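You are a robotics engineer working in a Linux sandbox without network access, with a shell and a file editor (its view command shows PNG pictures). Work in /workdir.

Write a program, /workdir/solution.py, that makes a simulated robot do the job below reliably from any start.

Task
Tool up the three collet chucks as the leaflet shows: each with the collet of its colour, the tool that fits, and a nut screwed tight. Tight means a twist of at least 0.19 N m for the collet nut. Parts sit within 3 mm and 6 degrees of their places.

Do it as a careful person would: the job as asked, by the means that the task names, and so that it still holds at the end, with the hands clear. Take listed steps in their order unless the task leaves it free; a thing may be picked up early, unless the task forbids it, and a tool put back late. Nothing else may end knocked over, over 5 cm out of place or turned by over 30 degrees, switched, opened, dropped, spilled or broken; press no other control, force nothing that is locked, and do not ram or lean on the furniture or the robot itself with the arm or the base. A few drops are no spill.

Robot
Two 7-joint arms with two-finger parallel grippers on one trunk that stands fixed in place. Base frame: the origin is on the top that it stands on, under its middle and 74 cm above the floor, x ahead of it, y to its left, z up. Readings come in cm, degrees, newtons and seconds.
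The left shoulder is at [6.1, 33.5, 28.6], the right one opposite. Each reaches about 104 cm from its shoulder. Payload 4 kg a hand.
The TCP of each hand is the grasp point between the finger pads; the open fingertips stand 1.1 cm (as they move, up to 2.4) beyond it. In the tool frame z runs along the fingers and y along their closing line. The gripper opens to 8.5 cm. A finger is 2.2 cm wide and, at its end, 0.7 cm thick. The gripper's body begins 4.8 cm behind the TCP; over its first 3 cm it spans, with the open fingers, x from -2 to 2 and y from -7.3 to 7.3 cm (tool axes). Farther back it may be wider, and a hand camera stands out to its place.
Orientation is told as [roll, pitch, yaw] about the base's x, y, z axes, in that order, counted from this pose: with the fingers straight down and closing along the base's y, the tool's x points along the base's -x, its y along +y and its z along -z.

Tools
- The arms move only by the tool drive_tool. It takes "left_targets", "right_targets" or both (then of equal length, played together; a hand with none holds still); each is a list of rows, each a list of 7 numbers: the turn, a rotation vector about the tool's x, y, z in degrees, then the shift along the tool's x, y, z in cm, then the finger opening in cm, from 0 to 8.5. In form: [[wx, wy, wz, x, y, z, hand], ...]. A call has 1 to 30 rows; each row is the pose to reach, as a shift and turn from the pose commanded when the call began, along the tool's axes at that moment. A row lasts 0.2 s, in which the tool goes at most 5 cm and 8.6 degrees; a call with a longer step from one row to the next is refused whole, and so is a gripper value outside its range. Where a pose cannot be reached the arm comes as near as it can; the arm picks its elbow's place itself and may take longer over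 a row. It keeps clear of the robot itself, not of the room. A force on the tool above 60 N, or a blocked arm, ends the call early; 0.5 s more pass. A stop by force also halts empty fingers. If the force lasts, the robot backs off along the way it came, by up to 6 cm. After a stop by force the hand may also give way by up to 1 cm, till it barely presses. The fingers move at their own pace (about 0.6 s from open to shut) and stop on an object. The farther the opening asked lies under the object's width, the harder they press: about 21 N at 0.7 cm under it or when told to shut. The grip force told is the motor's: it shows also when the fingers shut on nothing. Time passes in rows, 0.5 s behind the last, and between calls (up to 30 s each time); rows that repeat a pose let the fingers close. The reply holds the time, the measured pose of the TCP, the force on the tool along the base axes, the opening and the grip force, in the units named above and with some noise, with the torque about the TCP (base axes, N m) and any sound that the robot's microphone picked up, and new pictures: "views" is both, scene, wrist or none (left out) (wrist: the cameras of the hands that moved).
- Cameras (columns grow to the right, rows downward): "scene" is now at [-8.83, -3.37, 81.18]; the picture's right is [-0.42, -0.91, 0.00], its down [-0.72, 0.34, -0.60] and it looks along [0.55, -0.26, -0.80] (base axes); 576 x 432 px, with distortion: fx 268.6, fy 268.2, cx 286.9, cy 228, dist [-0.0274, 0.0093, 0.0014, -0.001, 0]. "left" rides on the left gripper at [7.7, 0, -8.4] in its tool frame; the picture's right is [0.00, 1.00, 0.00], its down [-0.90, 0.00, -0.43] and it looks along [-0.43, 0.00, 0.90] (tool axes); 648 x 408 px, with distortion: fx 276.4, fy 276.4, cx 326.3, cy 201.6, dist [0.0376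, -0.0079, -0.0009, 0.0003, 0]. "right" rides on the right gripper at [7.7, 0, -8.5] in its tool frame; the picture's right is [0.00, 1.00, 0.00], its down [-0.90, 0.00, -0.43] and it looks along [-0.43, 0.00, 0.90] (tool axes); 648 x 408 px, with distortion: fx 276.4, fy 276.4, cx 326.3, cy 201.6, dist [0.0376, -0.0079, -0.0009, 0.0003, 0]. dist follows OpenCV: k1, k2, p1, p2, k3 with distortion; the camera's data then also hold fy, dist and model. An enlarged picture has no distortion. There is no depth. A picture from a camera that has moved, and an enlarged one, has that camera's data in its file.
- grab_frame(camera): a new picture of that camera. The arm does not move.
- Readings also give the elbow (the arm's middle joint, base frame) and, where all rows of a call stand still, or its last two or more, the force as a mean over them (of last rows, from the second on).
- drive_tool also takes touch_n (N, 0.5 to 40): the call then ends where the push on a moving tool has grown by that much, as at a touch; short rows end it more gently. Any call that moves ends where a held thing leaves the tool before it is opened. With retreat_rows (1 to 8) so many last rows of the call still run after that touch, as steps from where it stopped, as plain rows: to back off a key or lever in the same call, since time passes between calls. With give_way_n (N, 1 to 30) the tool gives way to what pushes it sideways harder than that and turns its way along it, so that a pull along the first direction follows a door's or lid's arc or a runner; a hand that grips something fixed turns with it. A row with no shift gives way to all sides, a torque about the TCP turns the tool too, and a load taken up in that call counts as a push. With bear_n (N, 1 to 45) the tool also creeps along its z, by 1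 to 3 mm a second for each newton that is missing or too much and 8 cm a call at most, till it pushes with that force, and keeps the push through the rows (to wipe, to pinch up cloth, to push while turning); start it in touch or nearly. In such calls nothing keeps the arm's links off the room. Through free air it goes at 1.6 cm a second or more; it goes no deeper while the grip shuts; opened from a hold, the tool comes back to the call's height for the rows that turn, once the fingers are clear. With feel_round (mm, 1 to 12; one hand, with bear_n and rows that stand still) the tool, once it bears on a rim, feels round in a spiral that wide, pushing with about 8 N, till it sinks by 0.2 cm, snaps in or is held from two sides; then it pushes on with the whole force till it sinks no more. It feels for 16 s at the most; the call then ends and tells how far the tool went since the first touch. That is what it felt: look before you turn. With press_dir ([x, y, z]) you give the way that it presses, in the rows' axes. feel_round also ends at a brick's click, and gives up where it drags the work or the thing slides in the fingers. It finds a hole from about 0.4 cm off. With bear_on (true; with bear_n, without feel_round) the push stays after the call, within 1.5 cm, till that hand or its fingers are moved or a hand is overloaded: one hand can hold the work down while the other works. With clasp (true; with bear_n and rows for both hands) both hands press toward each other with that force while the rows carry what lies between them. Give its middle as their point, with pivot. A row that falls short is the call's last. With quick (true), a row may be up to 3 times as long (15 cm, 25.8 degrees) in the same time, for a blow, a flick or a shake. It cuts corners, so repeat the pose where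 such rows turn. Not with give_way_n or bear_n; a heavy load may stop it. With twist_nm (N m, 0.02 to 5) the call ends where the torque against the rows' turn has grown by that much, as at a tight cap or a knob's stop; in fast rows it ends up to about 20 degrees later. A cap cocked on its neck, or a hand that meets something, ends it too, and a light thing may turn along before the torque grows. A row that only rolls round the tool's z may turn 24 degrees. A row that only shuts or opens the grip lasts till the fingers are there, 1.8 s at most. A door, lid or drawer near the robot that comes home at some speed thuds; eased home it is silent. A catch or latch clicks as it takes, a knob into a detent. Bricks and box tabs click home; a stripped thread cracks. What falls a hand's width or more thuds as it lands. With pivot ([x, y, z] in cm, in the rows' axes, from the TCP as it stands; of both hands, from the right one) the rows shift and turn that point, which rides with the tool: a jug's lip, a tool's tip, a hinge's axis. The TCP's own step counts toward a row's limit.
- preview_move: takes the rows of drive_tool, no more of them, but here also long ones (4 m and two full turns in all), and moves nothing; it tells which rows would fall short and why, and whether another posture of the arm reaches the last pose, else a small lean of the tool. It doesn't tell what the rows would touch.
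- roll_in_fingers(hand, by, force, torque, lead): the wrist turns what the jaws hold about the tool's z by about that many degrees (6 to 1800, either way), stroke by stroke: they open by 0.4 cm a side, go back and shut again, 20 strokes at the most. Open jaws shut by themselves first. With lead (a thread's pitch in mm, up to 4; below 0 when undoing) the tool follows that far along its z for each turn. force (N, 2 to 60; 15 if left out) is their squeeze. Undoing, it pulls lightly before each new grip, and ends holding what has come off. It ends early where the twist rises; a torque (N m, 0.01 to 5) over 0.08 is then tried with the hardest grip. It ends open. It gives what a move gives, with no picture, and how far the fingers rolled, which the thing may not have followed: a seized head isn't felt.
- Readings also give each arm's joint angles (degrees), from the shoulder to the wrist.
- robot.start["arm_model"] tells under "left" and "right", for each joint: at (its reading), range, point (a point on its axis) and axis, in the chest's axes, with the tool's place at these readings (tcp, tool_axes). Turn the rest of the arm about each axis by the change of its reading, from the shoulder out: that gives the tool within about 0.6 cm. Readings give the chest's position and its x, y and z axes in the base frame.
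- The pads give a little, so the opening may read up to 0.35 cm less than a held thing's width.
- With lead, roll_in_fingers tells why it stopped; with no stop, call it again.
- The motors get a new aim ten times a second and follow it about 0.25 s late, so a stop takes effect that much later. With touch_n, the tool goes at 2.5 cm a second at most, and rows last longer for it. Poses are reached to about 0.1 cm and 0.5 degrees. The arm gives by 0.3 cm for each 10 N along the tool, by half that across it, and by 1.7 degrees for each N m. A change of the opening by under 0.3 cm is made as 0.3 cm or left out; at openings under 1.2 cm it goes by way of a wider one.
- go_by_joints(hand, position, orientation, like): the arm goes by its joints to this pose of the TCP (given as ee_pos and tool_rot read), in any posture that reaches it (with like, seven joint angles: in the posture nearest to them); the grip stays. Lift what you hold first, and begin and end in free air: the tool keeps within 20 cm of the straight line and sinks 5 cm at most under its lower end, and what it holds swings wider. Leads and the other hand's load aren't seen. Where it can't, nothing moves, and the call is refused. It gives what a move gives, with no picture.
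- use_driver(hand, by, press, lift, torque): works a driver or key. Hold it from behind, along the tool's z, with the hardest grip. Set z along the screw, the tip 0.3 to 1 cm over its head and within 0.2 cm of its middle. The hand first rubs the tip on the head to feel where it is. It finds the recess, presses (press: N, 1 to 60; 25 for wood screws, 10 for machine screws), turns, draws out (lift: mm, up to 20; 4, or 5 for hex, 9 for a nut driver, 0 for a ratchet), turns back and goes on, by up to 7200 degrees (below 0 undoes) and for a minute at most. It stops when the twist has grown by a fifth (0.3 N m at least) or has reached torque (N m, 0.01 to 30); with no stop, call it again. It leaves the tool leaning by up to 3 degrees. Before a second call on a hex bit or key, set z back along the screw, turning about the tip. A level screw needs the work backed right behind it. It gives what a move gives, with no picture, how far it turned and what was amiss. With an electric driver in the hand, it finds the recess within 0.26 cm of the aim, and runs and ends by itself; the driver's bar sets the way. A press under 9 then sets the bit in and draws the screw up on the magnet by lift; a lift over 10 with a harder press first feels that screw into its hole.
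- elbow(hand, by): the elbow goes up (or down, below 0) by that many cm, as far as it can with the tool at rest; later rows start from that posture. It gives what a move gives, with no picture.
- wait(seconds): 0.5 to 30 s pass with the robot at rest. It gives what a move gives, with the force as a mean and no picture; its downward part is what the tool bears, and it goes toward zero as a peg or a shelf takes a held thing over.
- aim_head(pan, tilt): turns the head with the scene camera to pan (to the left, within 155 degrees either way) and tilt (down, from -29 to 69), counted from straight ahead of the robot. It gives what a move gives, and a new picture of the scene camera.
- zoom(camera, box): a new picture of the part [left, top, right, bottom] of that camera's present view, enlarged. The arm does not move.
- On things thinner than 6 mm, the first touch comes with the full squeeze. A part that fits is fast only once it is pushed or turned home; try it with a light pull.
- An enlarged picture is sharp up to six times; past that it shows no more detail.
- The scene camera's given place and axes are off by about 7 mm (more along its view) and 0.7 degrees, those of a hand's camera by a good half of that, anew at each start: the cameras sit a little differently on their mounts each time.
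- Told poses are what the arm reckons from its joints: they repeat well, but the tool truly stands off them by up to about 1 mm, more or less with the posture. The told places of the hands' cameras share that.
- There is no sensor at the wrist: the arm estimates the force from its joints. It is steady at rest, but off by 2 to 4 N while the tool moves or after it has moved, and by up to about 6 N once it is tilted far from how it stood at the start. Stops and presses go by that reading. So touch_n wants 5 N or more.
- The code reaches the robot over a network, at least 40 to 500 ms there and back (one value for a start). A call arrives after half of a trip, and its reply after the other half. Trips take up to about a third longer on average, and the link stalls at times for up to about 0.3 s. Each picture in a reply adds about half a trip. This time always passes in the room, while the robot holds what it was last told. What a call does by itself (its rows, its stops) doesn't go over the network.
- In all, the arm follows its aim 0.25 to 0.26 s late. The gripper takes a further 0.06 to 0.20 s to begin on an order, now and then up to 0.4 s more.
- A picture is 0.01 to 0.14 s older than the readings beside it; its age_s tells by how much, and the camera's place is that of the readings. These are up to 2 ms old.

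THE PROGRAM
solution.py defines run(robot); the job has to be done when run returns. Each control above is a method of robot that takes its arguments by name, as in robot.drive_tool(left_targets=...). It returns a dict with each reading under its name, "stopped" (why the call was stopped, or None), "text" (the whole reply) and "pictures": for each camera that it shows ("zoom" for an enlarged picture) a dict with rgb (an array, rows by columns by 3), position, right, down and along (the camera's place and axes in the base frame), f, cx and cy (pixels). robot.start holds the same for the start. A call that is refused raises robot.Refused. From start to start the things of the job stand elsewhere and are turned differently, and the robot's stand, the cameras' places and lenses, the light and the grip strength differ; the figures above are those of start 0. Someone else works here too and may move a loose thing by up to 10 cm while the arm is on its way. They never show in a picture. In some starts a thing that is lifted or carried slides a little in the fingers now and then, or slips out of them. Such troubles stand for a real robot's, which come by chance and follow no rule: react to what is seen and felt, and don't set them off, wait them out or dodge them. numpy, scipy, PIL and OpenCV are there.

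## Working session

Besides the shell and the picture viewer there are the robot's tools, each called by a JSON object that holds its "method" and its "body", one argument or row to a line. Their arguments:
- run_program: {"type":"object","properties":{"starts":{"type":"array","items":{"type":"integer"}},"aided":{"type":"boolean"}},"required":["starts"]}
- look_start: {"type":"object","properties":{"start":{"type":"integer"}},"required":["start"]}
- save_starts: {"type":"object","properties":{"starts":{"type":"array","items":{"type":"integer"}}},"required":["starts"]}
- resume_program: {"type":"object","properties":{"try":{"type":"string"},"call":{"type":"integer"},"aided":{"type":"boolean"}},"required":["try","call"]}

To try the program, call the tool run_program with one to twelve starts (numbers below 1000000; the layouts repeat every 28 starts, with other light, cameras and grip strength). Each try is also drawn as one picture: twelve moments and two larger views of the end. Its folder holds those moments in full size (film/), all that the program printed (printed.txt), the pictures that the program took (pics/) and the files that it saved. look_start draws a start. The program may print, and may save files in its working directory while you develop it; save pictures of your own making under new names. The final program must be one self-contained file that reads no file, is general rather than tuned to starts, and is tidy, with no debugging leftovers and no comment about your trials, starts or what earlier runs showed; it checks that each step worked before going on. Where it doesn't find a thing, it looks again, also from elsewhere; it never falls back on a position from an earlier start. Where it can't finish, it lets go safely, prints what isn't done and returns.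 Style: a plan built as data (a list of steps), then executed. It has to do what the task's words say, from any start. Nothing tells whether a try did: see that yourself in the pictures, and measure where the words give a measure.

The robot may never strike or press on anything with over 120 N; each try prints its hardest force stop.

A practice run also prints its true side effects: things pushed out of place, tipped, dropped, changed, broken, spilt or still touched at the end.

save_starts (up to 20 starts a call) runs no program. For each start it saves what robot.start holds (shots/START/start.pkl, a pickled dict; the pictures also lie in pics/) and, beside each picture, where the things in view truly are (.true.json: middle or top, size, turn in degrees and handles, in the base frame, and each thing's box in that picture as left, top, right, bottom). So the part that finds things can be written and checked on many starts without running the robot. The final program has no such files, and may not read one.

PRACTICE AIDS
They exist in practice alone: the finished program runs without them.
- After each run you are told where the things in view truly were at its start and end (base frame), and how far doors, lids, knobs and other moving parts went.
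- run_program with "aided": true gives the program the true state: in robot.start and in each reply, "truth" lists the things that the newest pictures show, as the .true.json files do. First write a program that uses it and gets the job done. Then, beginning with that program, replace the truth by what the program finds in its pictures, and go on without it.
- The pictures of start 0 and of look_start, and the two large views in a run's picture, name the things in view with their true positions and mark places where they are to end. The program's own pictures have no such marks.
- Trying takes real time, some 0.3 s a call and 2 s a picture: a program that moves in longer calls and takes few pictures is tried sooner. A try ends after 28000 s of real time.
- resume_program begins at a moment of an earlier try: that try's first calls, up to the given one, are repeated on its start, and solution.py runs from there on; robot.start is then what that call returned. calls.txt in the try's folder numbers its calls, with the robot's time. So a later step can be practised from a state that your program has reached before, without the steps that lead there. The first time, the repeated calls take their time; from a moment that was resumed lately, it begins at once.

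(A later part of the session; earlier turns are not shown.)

View /workdir/pics/m0.png

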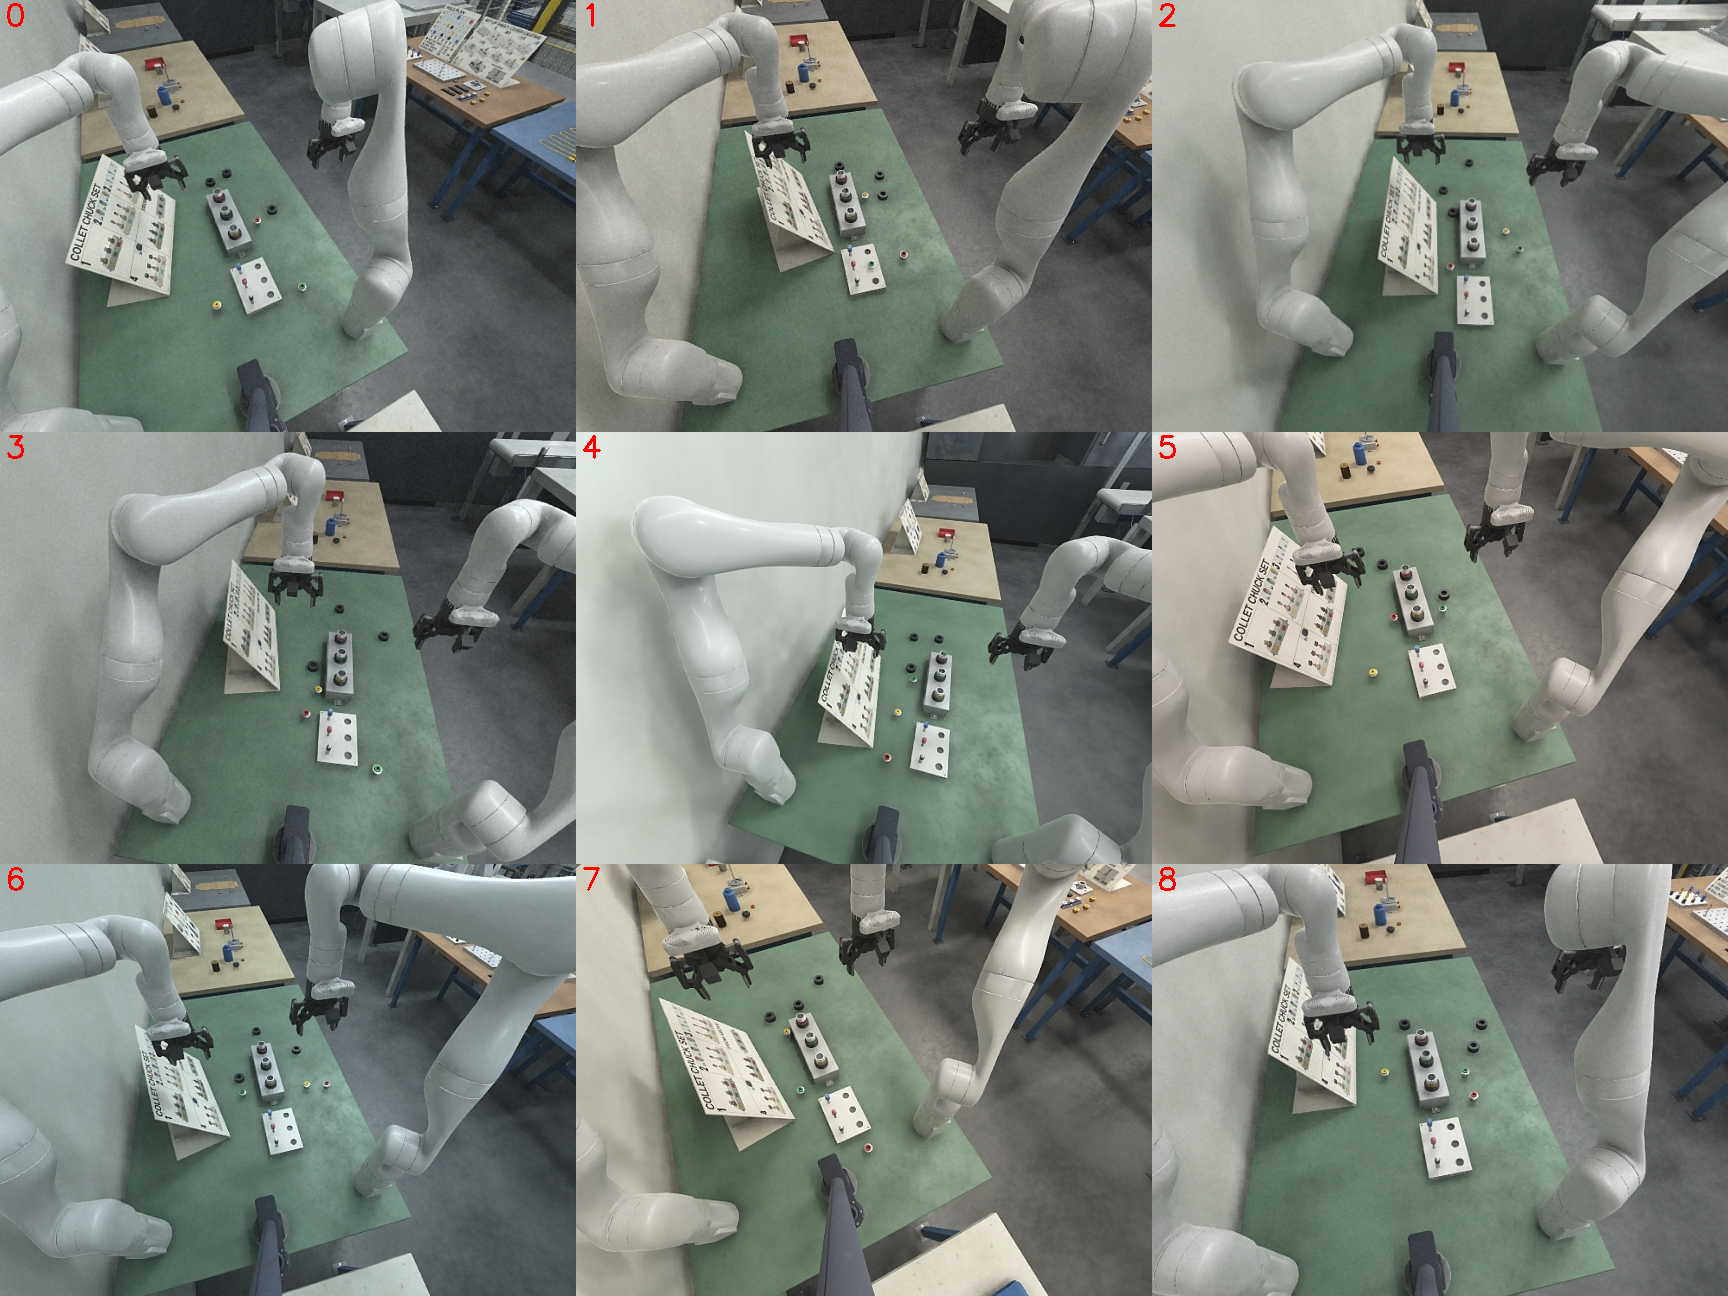

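View /workdir/pics/m1.png

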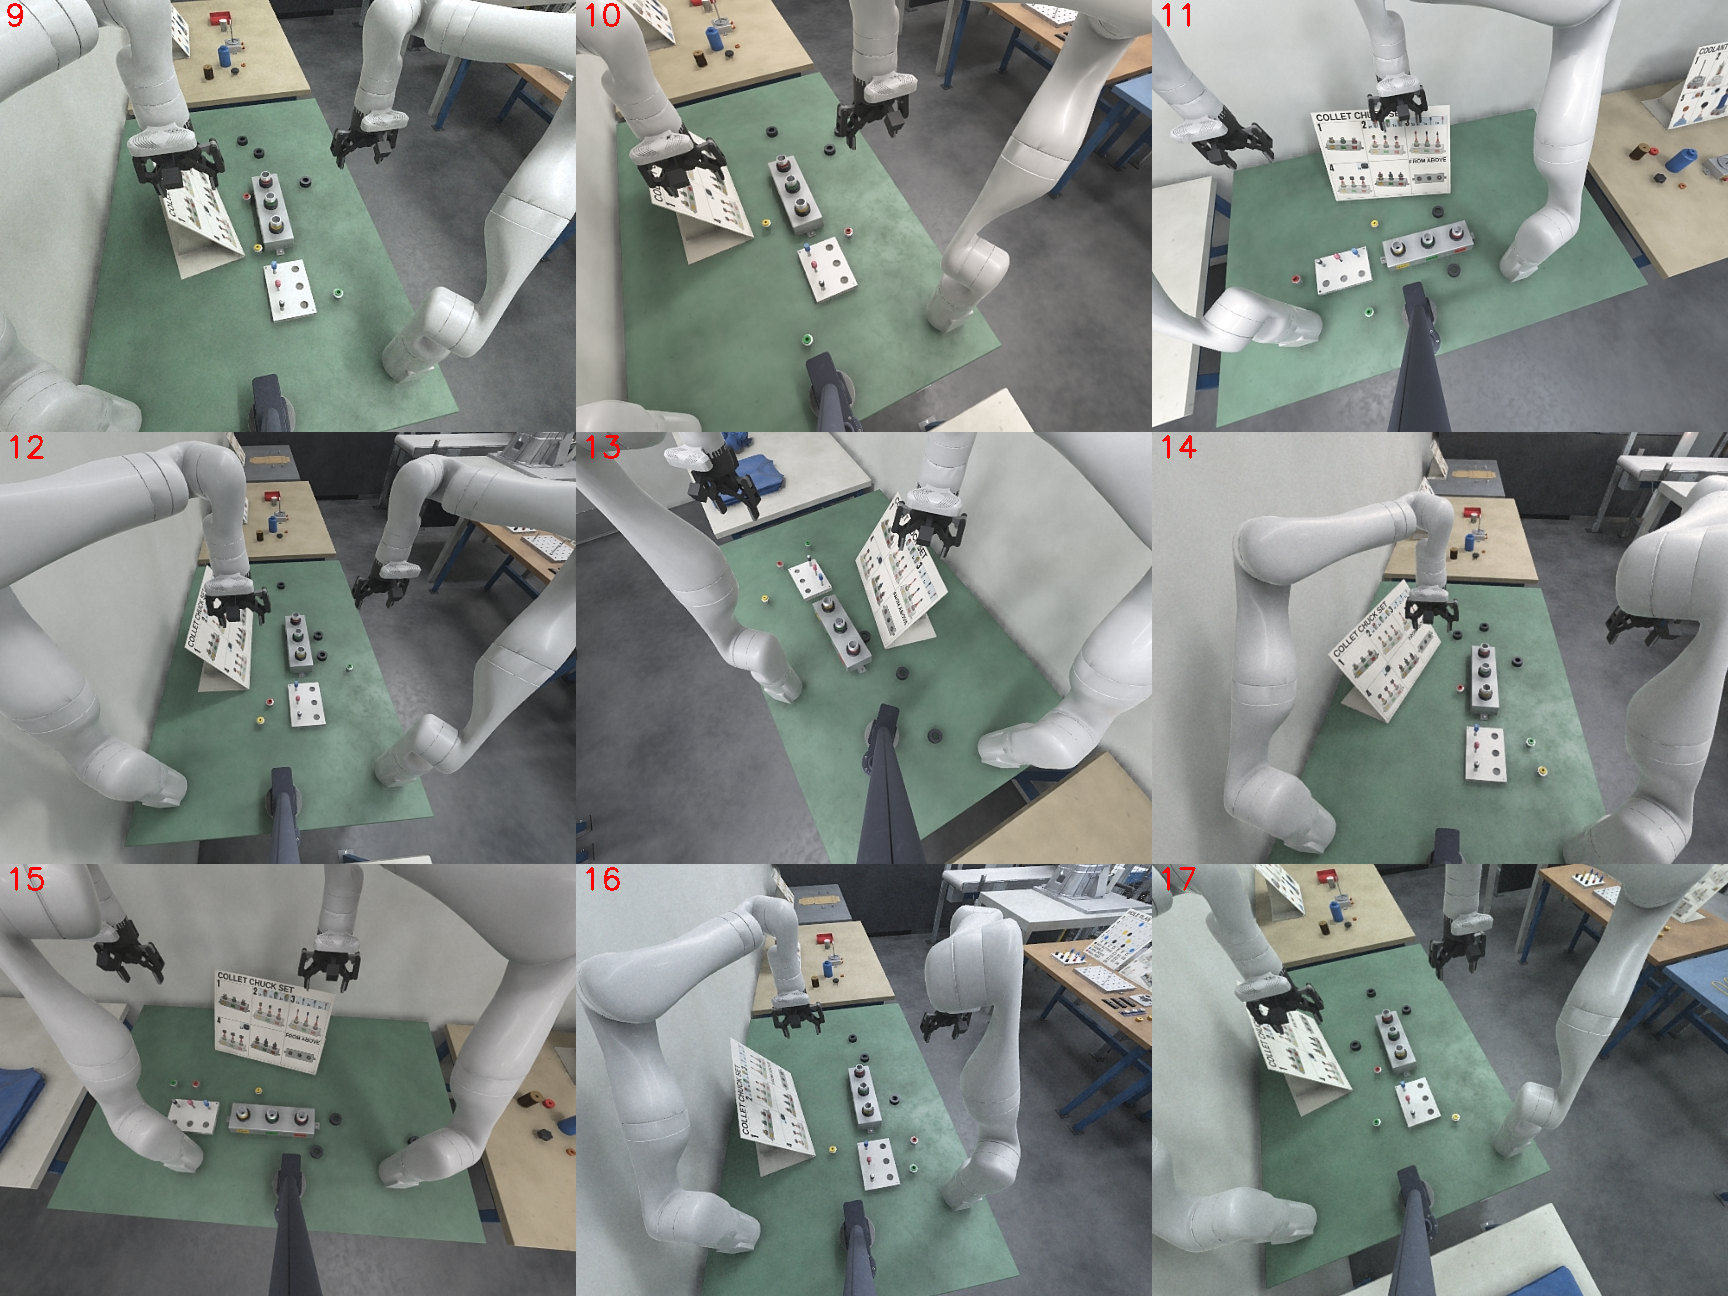

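View /workdir/pics/m2.png

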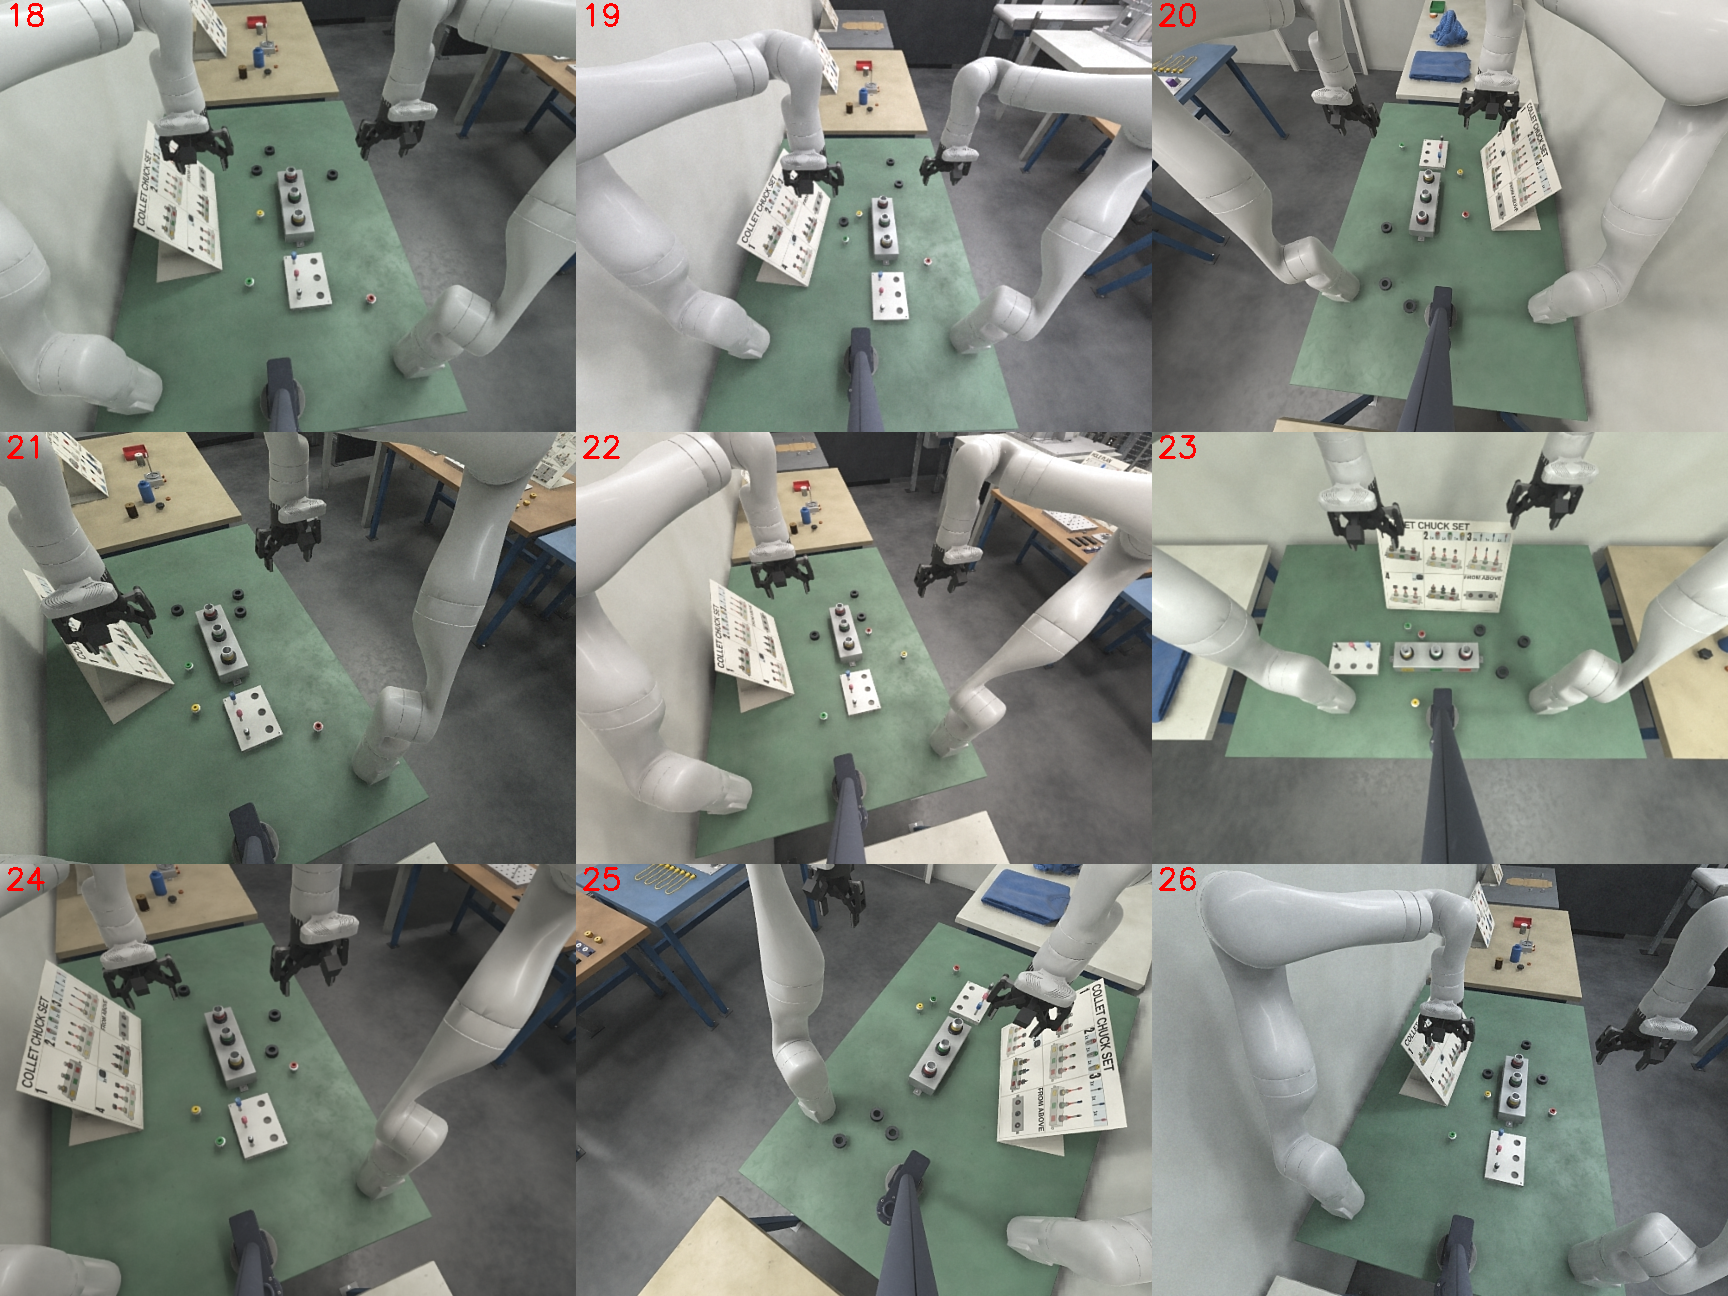

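```bash
cd /workdir; cat > solution.py <<'E'
import numpy as np, cv2
def save(n,p): cv2.imwrite(n+'.png',p['rgb'][:,:,::-1])
def run(robot):
    import inspect
    print([a for a in dir(robot)])
    boxes={'all':[205,95,333,215],'a':[210,105,274,165],'b':[243,108,307,168],'c':[275,112,339,172],'d':[210,150,274,210],'e':[260,155,324,215],'blk':[220,225,320,290],'st':[155,210,235,280]}
    for n,b in boxes.items():
        r=robot.zoom(camera='scene',box=b)
        p=r['pictures']['zoom']
        print(n,{k:(v if k!='rgb' else v.shape) for k,v in p.items()})
        print(r['text'])
        save('z_'+n,p)
E
```

```text
(no output)
```

{"method": "run_program", "body": {
  "starts": [15],
  "aided": true
}}

```text
start 15: the program ran to its end; ended at 5 s after 8 calls; force stops 0; side effects: none; picture: runs/004_start15/film.png
truly, at the start (base frame, cm): yellow collet middle [30.8, 13.1, 1.7], turned 30.0 degrees; grinding point middle [23.0, 35.0, 3.9], turned -90.0 degrees; green collet middle [31.6, 44.5, 1.7], turned 8.0 degrees; deburring brush middle [23.0, 29.5, 3.9], turned -90.0 degrees; red collet middle [31.9, 36.3, 1.7], turned -153.0 degrees; edge finder middle [23.0, 40.5, 3.9], turned -90.0 degrees; collet nut middle [10.8, -8.3, 1.0], turned 109.0 degrees; collet nut middle [22.7, -14.7, 1.0], turned -156.0 degrees; collet nut middle [16.2, -41.4, 1.0], turned 8.0 degrees; leaflet middle [54.4, 10.9, 13.3], turned -102.0 degrees
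truly, at the end (base frame, cm): yellow collet middle [30.8, 13.1, 1.7], turned 30.0 degrees; grinding point middle [23.0, 35.0, 3.9], turned -90.0 degrees; green collet middle [31.6, 44.5, 1.7], turned 8.0 degrees; deburring brush middle [23.0, 29.5, 3.9], turned -90.0 degrees; red collet middle [31.9, 36.3, 1.7], turned -153.0 degrees; edge finder middle [23.0, 40.5, 3.9], turned -90.0 degrees; collet nut middle [10.8, -8.3, 1.0], turned 109.0 degrees; collet nut middle [22.7, -14.7, 1.0], turned -156.0 degrees; collet nut middle [16.2, -41.4, 1.0], turned 8.0 degrees; leaflet middle [54.4, 10.9, 13.3], turned -102.0 degrees
ibutes__', '__str__', '__subclasshook__', '__weakref__', '_answer', '_n', 'start']
all {'position': array([-9.23,  0.43, 79.96]), 'right': array([ 0.0633, -0.998 ,  0.    ]), 'down': array([-0.883 , -0.056 , -0.4661]), 'along': array([ 0.4651,  0.0295, -0.8847]), 'f': 862.7, 'cx': 352.2, 'cy': 481.6, 'age_s': 0.036, 'rgb': (435, 576, 3)}
3.57 times; it has an f, cx and cy of its own
a {'position': array([-9.23,  0.43, 79.96]), 'right': array([ 0.0632, -0.998 ,  0.    ]), 'down': array([-0.883 , -0.0559, -0.4661]), 'along': array([ 0.4651,  0.0295, -0.8847]), 'f': 1715.7, 'cx': 609.3, 'cy': 884.5, 'age_s': 0.036, 'rgb': (435, 576, 3)}
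7.10 times; it has an f, cx and cy of its own
b {'position': array([-9.23,  0.43, 79.96]), 'right': array([ 0.0632, -0.998 ,  0.    ]), 'down': array([-0.883 , -0.0559, -0.4661]), 'along': array([ 0.4651,  0.0295, -0.8847]), 'f': 1720.6, 'cx': 372.9, 'cy': 864.1, 'age_s': 0.02, 'rgb': (435, 576, 3)}
7.12 times; it has an f, cx and cy of its own
c {'position': array([-9.23,  0.43, 79.96]), 'right': array([ 0.0632, -0.998 ,  0.    ]), 'down': array([-0.883 , -0.0559, -0.4661]), 'along': array([ 0.4651,  0.0295, -0.8847]), 'f': 1720.6, 'cx': 142.6, 'cy': 835.7, 'age_s': 0.047, 'rgb': (435, 576, 3)}
7.12 times; it has an f, cx and cy of its own
d {'position': array([-9.23,  0.43, 79.96]), 'right': array([ 0.0632, -0.998 ,  0.    ]), 'down': array([-0.883 , -0.0559, -0.4661]), 'along': array([ 0.4651,  0.0295, -0.8847]), 'f': 1735.4, 'cx': 612.1, 'cy': 564.8, 'age_s': 0.02, 'rgb': (435, 576, 3)}
7.19 times; it has an f, cx and cy of its own
e {'position': array([-9.23,  0.43, 79.96]), 'right': array([ 0.0632, -0.998 ,  0.    ]), 'down': array([-0.883 , -0.0559, -0.4661]), 'along': array([ 0.4651,  0.0295, -0.8847]), 'f': 1737.8, 'cx': 250.8, 'cy': 528.8, 'age_s': 0.024, 'rgb': (435, 576, 3)}
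7.20 times; it has an f, cx and cy of its own
blk {'position': array([-9.23,  0.43, 79.96]), 'right': array([ 0.0632, -0.998 ,  0.    ]), 'down': array([-0.883 , -0.0559, -0.4661]), 'along': array([ 0.4651,  0.0295, -0.8847]), 'f': 1389.2, 'cx': 385.3, 'cy': 47.3, 'age_s': 0.024, 'rgb': (435, 576, 3)}
5.75 times; it has an f, cx and cy of its own
st {'position': array([-9.23,  0.43, 79.96]), 'right': array([ 0.0632, -0.998 ,  0.    ]), 'down': array([-0.883 , -0.0559, -0.4661]), 'along': array([ 0.4651,  0.0295, -0.8847]), 'f': 1489.9, 'cx': 857.2, 'cy': 112.3, 'age_s': 0.018, 'rgb': (435, 576, 3)}
6.17 times; it has an f, cx and cy of its own
```

```bash
cd /workdir; ls -R runs/004_start15; cat runs/004_start15/calls.txt; python3 -c "
import cv2,numpy as np,glob
fs=[glob.glob(f'runs/004_start15/**/z_{n}.png',recursive=True)[0] for n in ['all','a','b','c','d','e','blk','st','all']]
ims=[cv2.imread(f) for f in fs]
cv2.imwrite('pics/z.png',np.vstack([np.hstack(ims[i*3:i*3+3]) for i in range(3)]))"
```

```text
runs/004_start15:
calls.txt
film
film.png
pics
printed.txt
solution.py
z_a.png
z_all.png
z_b.png
z_blk.png
z_c.png
z_d.png
z_e.png
z_st.png

runs/004_start15/film:
00_0s.png
01_0s.png
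02_0s.png
03_0s.png
04_0s.png
05_0s.png
06_5s.png
07_5s.png
08_5s.png
09_5s.png
10_5s.png
11_5s.png

runs/004_start15/pics:
000_left.json
000_left.png
000_right.json
000_right.png
000_scene.json
000_scene.png
001_zoom.json
001_zoom.png
002_zoom.json
002_zoom.png
003_zoom.json
003_zoom.png
004_zoom.json
004_zoom.png
005_zoom.json
005_zoom.png
006_zoom.json
006_zoom.png
007_zoom.json
007_zoom.png
008_zoom.json
008_zoom.png
1 0.3 s zoom
2 0.9 s zoom
3 1.6 s zoom
4 2.2 s zoom
5 2.9 s zoom
6 3.5 s zoom
7 4.2 s zoom
8 4.8 s zoom
```

View /workdir/pics/z.png

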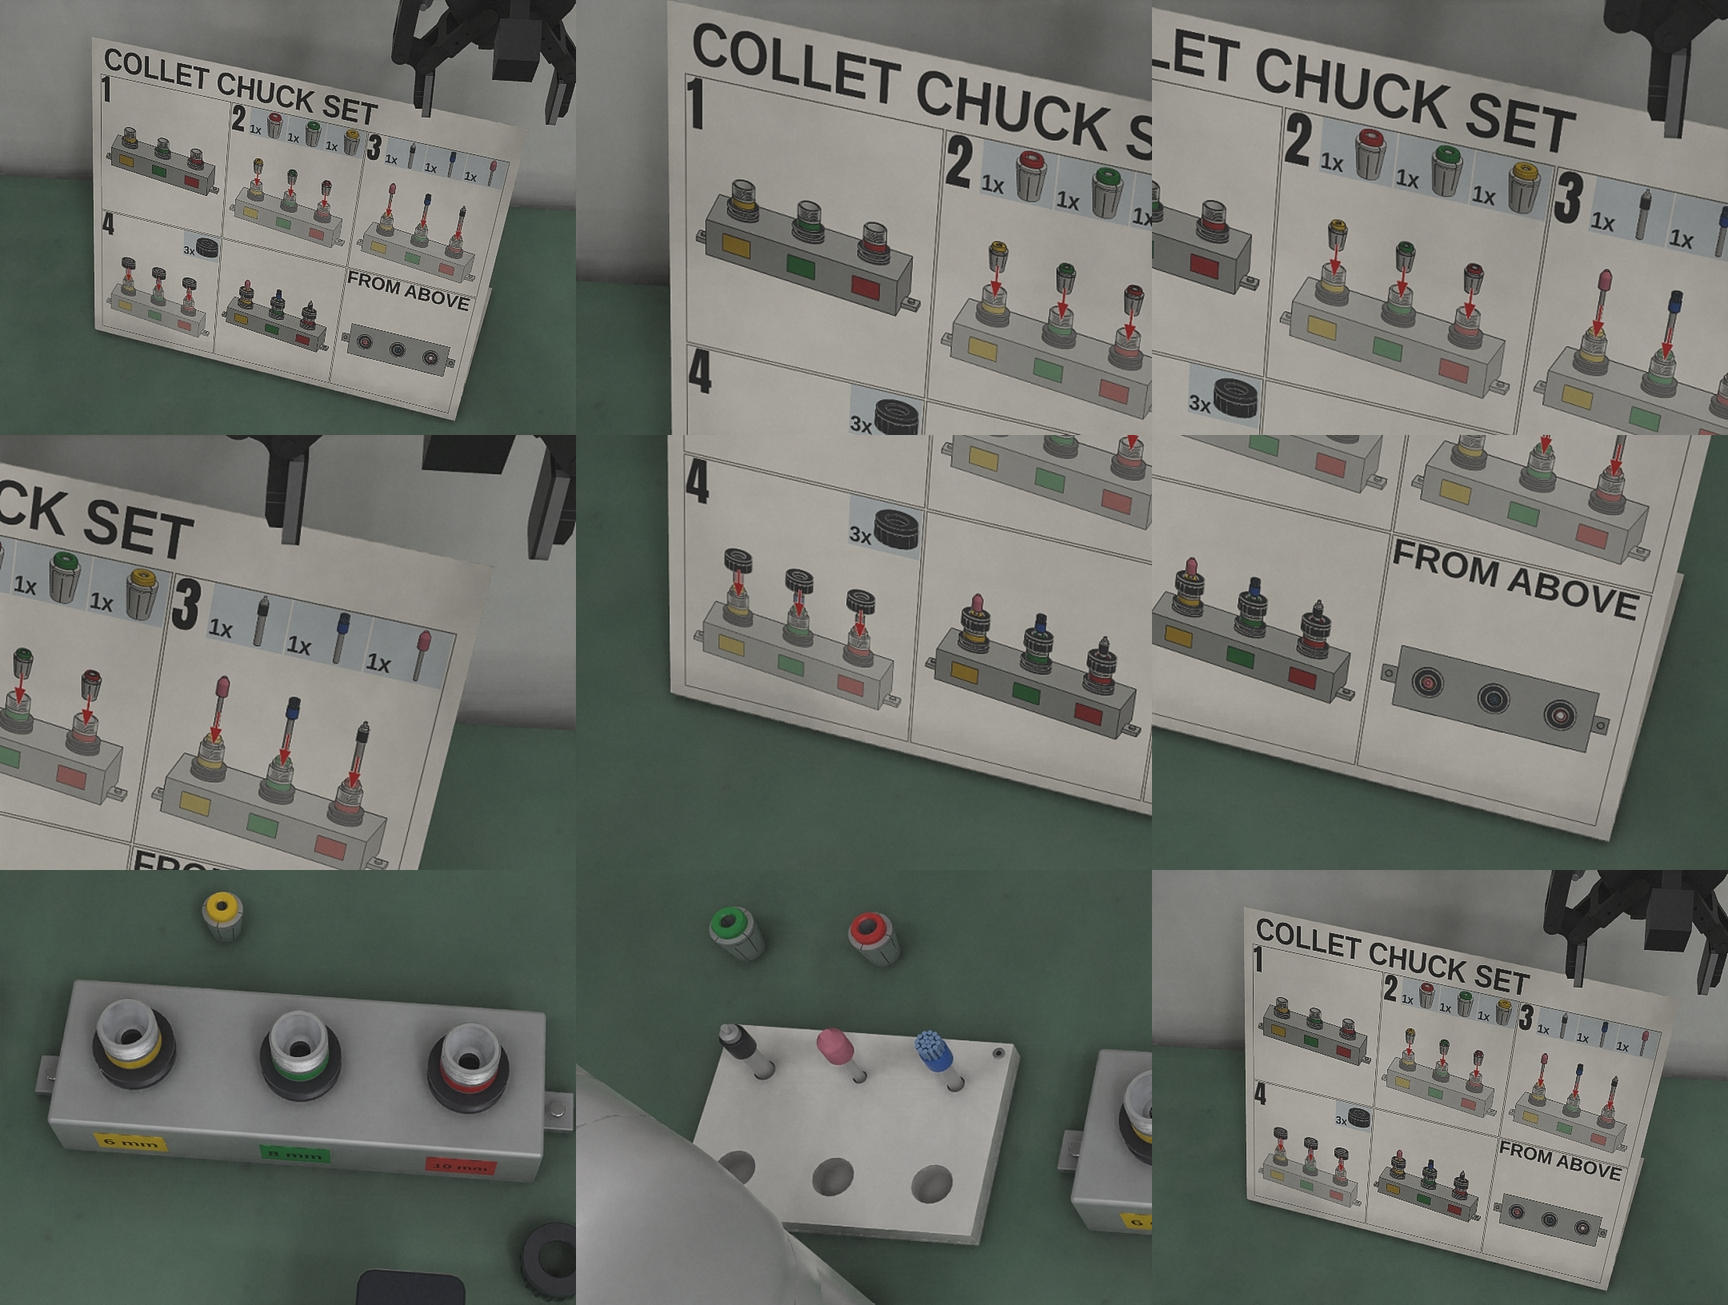

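```bash
mkdir -p /workdir/dev; cd /workdir; cat > dev/lib0.py <<'E'
import numpy as np, cv2, pickle, json
from scipy.spatial.transform import Rotation as Rot
R0=np.diag([-1.,1,-1])
def rpy(a): return Rot.from_euler('xyz',a,degrees=True).as_matrix()@R0
def to_rpy(R): return Rot.from_matrix(R@R0.T).as_euler('xyz',degrees=True)
class B:
    def __init__(s,robot):
        s.r=robot; s.last=robot.start; s.grip={'left':8.5,'right':8.5}; s.n=0; s.log=[]
    def pose(s,h): return np.array(s.last[h+'_ee_pos']),rpy(s.last[h+'_tool_rot'])
    def call(s,name,**k):
        r=getattr(s.r,name)(**k)
        if 'left_ee_pos' in r: s.last=r
        return r
    def show(s,h,tag=''):
        l=s.last
        print(tag,'t',l['t'],l[h+'_ee_pos'],l[h+'_tool_rot'],'F',l[h+'_force'],'T',l[h+'_ft_torque'],'w',l[h+'_gripper_width'],l[h+'_grasp_force'],'q',l[h+'_joint angles'],l['stopped'])
        ex=[x for x in l['text'].split('\n') if not x.startswith(('left_','right_','chest','head pan','t:'))]
        if ex: print('    >>',ex)
    def move(s,h,p=None,R=None,grip=None,step=4.,ang=8.,**k):
        p0,Ra=s.pose(h)
        p=p0 if p is None else np.array(p,float); R=Ra if R is None else R
        if grip is not None: s.grip[h]=grip
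        d=Ra.T@(p-p0); w=Rot.from_matrix(Ra.T@R).as_rotvec(degrees=True)
        n=int(max(1,np.ceil(np.linalg.norm(d)/step),np.ceil(np.linalg.norm(w)/ang)))
        if n>30:
            f=30/n
            s.move(h,p0+f*0.99*(p-p0),Ra@Rot.from_rotvec(w*f*0.99,degrees=True).as_matrix(),None,step,ang)
            return s.move(h,p,R,None,step,ang,**k)
        rows=[[*(w*i/n),*(d*i/n),s.grip[h]] for i in range(1,n+1)]
        return s.call('drive_tool',**{h+'_targets':[[float(x) for x in r] for r in rows]},**k)
    def fingers(s,h,g):
        s.grip[h]=g
        return s.call('drive_tool',**{h+'_targets':[[0,0,0,0,0,0,g]]})
    def keep(s,name,p,h=None):
        d=dict(p); d['read']={k:v for k,v in s.last.items() if k not in('pictures','text','arm_model')}
        pickle.dump(d,open(name+'.pkl','wb'))
        cv2.imwrite(name+'.png',p['rgb'][:,:,::-1])
    def shot(s,cam,name):
        r=s.call('grab_frame',camera=cam); p=r['pictures'][cam]; s.keep(name,p); s.__dict__['pic_'+cam]=p; return p
    def zoom_at(s,cam,P,size,name):
        if cam=='scene':
            p=s.__dict__.get('pic_scene') or s.r.start['pictures']['scene']; C=p['position']; A=np.array([p['right'],p['down'],p['along']])
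        else:
            p=s.r.start['pictures'][cam]; q,R=s.pose(cam)
            q0=np.array(s.r.start[cam+'_ee_pos']); Rs=rpy(s.r.start[cam+'_tool_rot'])
            C=q+R@Rs.T@(p['position']-q0); A=np.array([p['right'],p['down'],p['along']])@Rs@R.T
        c=A@(np.array(P)-C); u=p['cx']+p['f']*c[0]/c[2]; v=p['cy']+p['f']*c[1]/c[2]
        hw=p['f']*size/2/c[2]; H,W=p['rgb'].shape[:2]
        box=[max(0,u-hw),max(0,v-hw),min(W,u+hw),min(H,v+hw)]
        r=s.call('zoom',camera=cam,box=[int(x) for x in box]); z=r['pictures']['zoom']; s.keep(name,z); 
        return z
E
cat > dev/e1.py <<'E'
def run(robot):
    b=B(robot); h='right'
    print(robot.start['truth'])
    b.move(h,[45,-25,28],rpy([0,0,0])); b.show(h)
    for i,(p,yaw) in enumerate([([57,-10,20],0),([57,-10,20],90),([57,-10,20],-90)]):
        if i==0: b.move('left',[40,15,42])
        b.move(h,p,rpy([0,0,yaw]) ) if i<2 else (b.move(h,p,rpy([0,0,0])),b.move(h,p,rpy([0,0,yaw])))
        b.show(h,'v%d'%i); b.shot(h,'v%d'%i)
        for j,x in enumerate([48.5,57,65.5]): b.zoom_at(h,[x,-10,9],8,'v%d_%d'%(i,j))
    # side views
    b.move(h,[50,-25,20],rpy([0,0,0]))
    b.move(h,[50,-25,20],rpy([0,0,90]))
    R=rpy([0,0,90])@Rot.from_euler('y',0,degrees=True).as_matrix()
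    b.move(h,[55,-25,10],rpy([0,-30,90])); b.show(h,'side'); b.shot(h,'s0')
    b.zoom_at(h,[57,-10,7.5],9,'s0_c'); b.zoom_at(h,[53.2,-19.8,1.7],6,'s0_col')
    b.move(h,[30,-20,12],rpy([0,-30,90])); b.move(h,[30,-20,6],rpy([0,-30,90])); b.show(h,'side'); b.shot(h,'s1')
    for j,x in enumerate([24.5,30,35.5]): b.zoom_at(h,[x,-7,4.5],9,'s1_%d'%j)
    b.move(h,[30,-20,16],rpy([0,0,90])); b.move(h,[57.1,-27.4,16],rpy([0,0,0]));b.move(h,[57.1,-27.4,6]); b.shot(h,'n0'); b.zoom_at(h,[57.1,-27.4,1],6,'n0_z');b.zoom_at(h,[53.2,-19.8,1.7],6,'n0_c')
    b.move(h,[57.1,-27.4,25])
E
cat dev/lib0.py dev/e1.py > solution.py
cat > dev/mont.py <<'E'
import sys,cv2,numpy as np,glob
# usage: mont.py out cols width files...
out,cols,W=sys.argv[1],int(sys.argv[2]),int(sys.argv[3]); fs=sys.argv[4:]
ims=[]
for f in fs:
    im=cv2.imread(f)
    if im is None: continue
    im=cv2.resize(im,(W,int(im.shape[0]*W/im.shape[1])),interpolation=cv2.INTER_AREA if W<im.shape[1] else cv2.INTER_CUBIC)
    cv2.putText(im,f.split('/')[-1][:-4],(4,16),0,0.55,(0,0,255),1,cv2.LINE_AA); ims.append(im)
H=max(i.shape[0] for i in ims)
ims=[np.vstack([i,np.zeros((H-i.shape[0],W,3),np.uint8)]) for i in ims]
while len(ims)%cols: ims.append(np.zeros((H,W,3),np.uint8))
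cv2.imwrite(out,np.vstack([np.hstack(ims[i:i+cols]) for i in range(0,len(ims),cols)]))
E
```

```text
(no output)
```

{"method": "run_program", "body": {
  "starts": [0],
  "aided": true
}}

```text
start 0: the program ran to its end; ended at 37 s after 37 calls; force stops 0; side effects: none; picture: runs/005_start0/film.png
truly, at the start (base frame, cm): yellow collet middle [27.8, 3.0, 1.7], turned 118.0 degrees; grinding point middle [30.0, -7.0, 3.9], turned 0.0 degrees; green collet middle [22.3, -22.9, 1.7], turned -16.0 degrees; deburring brush middle [35.5, -7.0, 3.9], turned 0.0 degrees; red collet middle [53.2, -19.8, 1.7], turned -89.0 degrees; edge finder middle [24.5, -7.0, 3.9], turned 0.0 degrees; collet nut middle [57.1, -27.4, 1.0], turned -13.0 degrees; collet nut middle [85.4, -17.6, 1.0], turned 15.0 degrees; collet nut middle [83.0, -9.5, 1.0], turned -51.0 degrees; leaflet middle [61.1, 20.6, 13.3], turned -13.0 degrees
truly, at the end (base frame, cm): yellow collet middle [27.8, 3.0, 1.7], turned 118.0 degrees; grinding point middle [30.0, -7.0, 3.9], turned 0.0 degrees; green collet middle [22.3, -22.9, 1.7], turned -16.0 degrees; deburring brush middle [35.5, -7.0, 3.9], turned 0.0 degrees; red collet middle [53.2, -19.8, 1.7], turned -89.0 degrees; edge finder middle [24.5, -7.0, 3.9], turned 0.0 degrees; collet nut middle [57.1, -27.4, 1.0], turned -13.0 degrees; collet nut middle [85.4, -17.6, 1.0], turned 15.0 degrees; collet nut middle [83.0, -9.5, 1.0], turned -51.0 degrees; leaflet middle [61.1, 20.6, 13.3], turned -13.0 degrees
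aw': -16.0, 'tilt': 0, 'foot_top_z': [0.0, 3.4]}, {'name': 'deburring brush', 'centre': [35.5, -7.0, 3.9], 'size': [1.5, 1.5, 7.0], 'yaw': 0.0, 'tilt': 0, 'foot_top_z': [0.4, 7.4]}, {'name': 'red collet', 'centre': [53.2, -19.8, 1.7], 'size': [2.5, 2.5, 3.4], 'yaw': -89.0, 'tilt': 0, 'foot_top_z': [0.0, 3.4]}, {'name': 'edge finder', 'centre': [24.5, -7.0, 3.9], 'size': [1.4, 1.4, 7.0], 'yaw': 0.0, 'tilt': 0, 'foot_top_z': [0.4, 7.4]}, {'name': 'collet nut', 'centre': [57.1, -27.4, 1.0], 'size': [4.2, 4.2, 2.0], 'yaw': -13.0, 'tilt': 0, 'foot_top_z': [0.0, 2.0]}, {'name': 'collet nut', 'centre': [85.4, -17.6, 1.0], 'size': [4.2, 4.2, 2.0], 'yaw': 15.0, 'tilt': 0, 'foot_top_z': [0.0, 2.0]}, {'name': 'collet nut', 'centre': [83.0, -9.5, 1.0], 'size': [4.2, 4.2, 2.0], 'yaw': -51.0, 'tilt': 0, 'foot_top_z': [0.0, 2.0]}, {'name': 'leaflet', 'centre': [61.1, 20.6, 13.3], 'size': [42.0, 19.3, 26.5], 'yaw': -13.0, 'tilt': 0, 'foot_top_z': [0.0, 26.5]}]
 t 1.6 [45.0, -24.98, 28.01] [-0.1, -0.1, 0.0] F [1.1, 1.6, -1.7] T [-0.19, -0.08, -0.05] w 8.53 0.2 q [54.6, 19.3, 58.4, 96.8, -17.0, 73.4, -172.8] None
    >> ["right joints allow a turn about the tool's z of: [50.0, -360.0]"]
v0 t 5.2 [57.04, -9.97, 19.9] [-0.1, 0.2, -0.1] F [0.4, 0.6, -1.3] T [-0.02, 0.05, -0.01] w 8.53 0.0 q [52.7, 49.0, 61.1, 72.0, -41.7, 81.9, -175.6] None
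    >> ["right joints allow a turn about the tool's z of: [0.0, -360.0]"]
v1 t 8.9 [57.0, -10.04, 20.12] [0.0, 0.1, 90.3] F [0.2, 0.4, -2.7] T [0.06, -0.29, -0.17] w 8.53 0.1 q [44.9, 42.5, 40.7, 71.7, -27.0, 75.3, -94.7] None
    >> ["right joints allow a turn about the tool's z of: [90.0, -320.0]"]
v2 t 14.5 [56.98, -9.99, 19.96] [-0.2, -0.3, -16.4] F [0.8, 0.7, -1.3] T [-0.19, 0.02, -0.07] w 8.53 0.1 q [55.9, 76.9, 113.9, 72.6, -83.5, 116.0, -175.4] None
    >> ['right hand out of reach, approached as far as the arm can: row 3 (row 3: joint 6, 7 at its end (1 is at the shoulder); short by 0.0 cm and 6.0 degrees)', "right joints allow a turn about the tool's z of: [0.0, -360.0]"]
side t 21.4 [55.02, -25.07, 10.0] [-0.2, -30.0, 90.0] F [0.4, -0.5, -1.3] T [0.12, -0.3, 0.0] w 8.53 0.0 q [26.5, 57.1, 63.6, 96.8, -73.7, 89.3, -31.5] None
    >> ["right joints allow a turn about the tool's z of: [140.0, -310.0]"]
side t 26.6 [30.05, -20.12, 6.07] [0.6, -30.1, 89.8] F [-0.1, -0.5, -0.1] T [0.04, -0.25, -0.2] w 8.53 0.1 q [9.8, 33.2, 21.8, 144.7, -78.4, 42.4, -3.9] None
    >> ["right joints allow a turn about the tool's z of: [170.0, -180.0]"]
```

```bash
cd /workdir/runs/005_start0; python3 ../../dev/mont.py ../../pics/a.png 3 600 v0.png v0_1.png v1_1.png s0.png s0_c.png s0_col.png s1_0.png s1_1.png s1_2.png n0.png n0_z.png n0_c.png
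```

```text
(no output)
```

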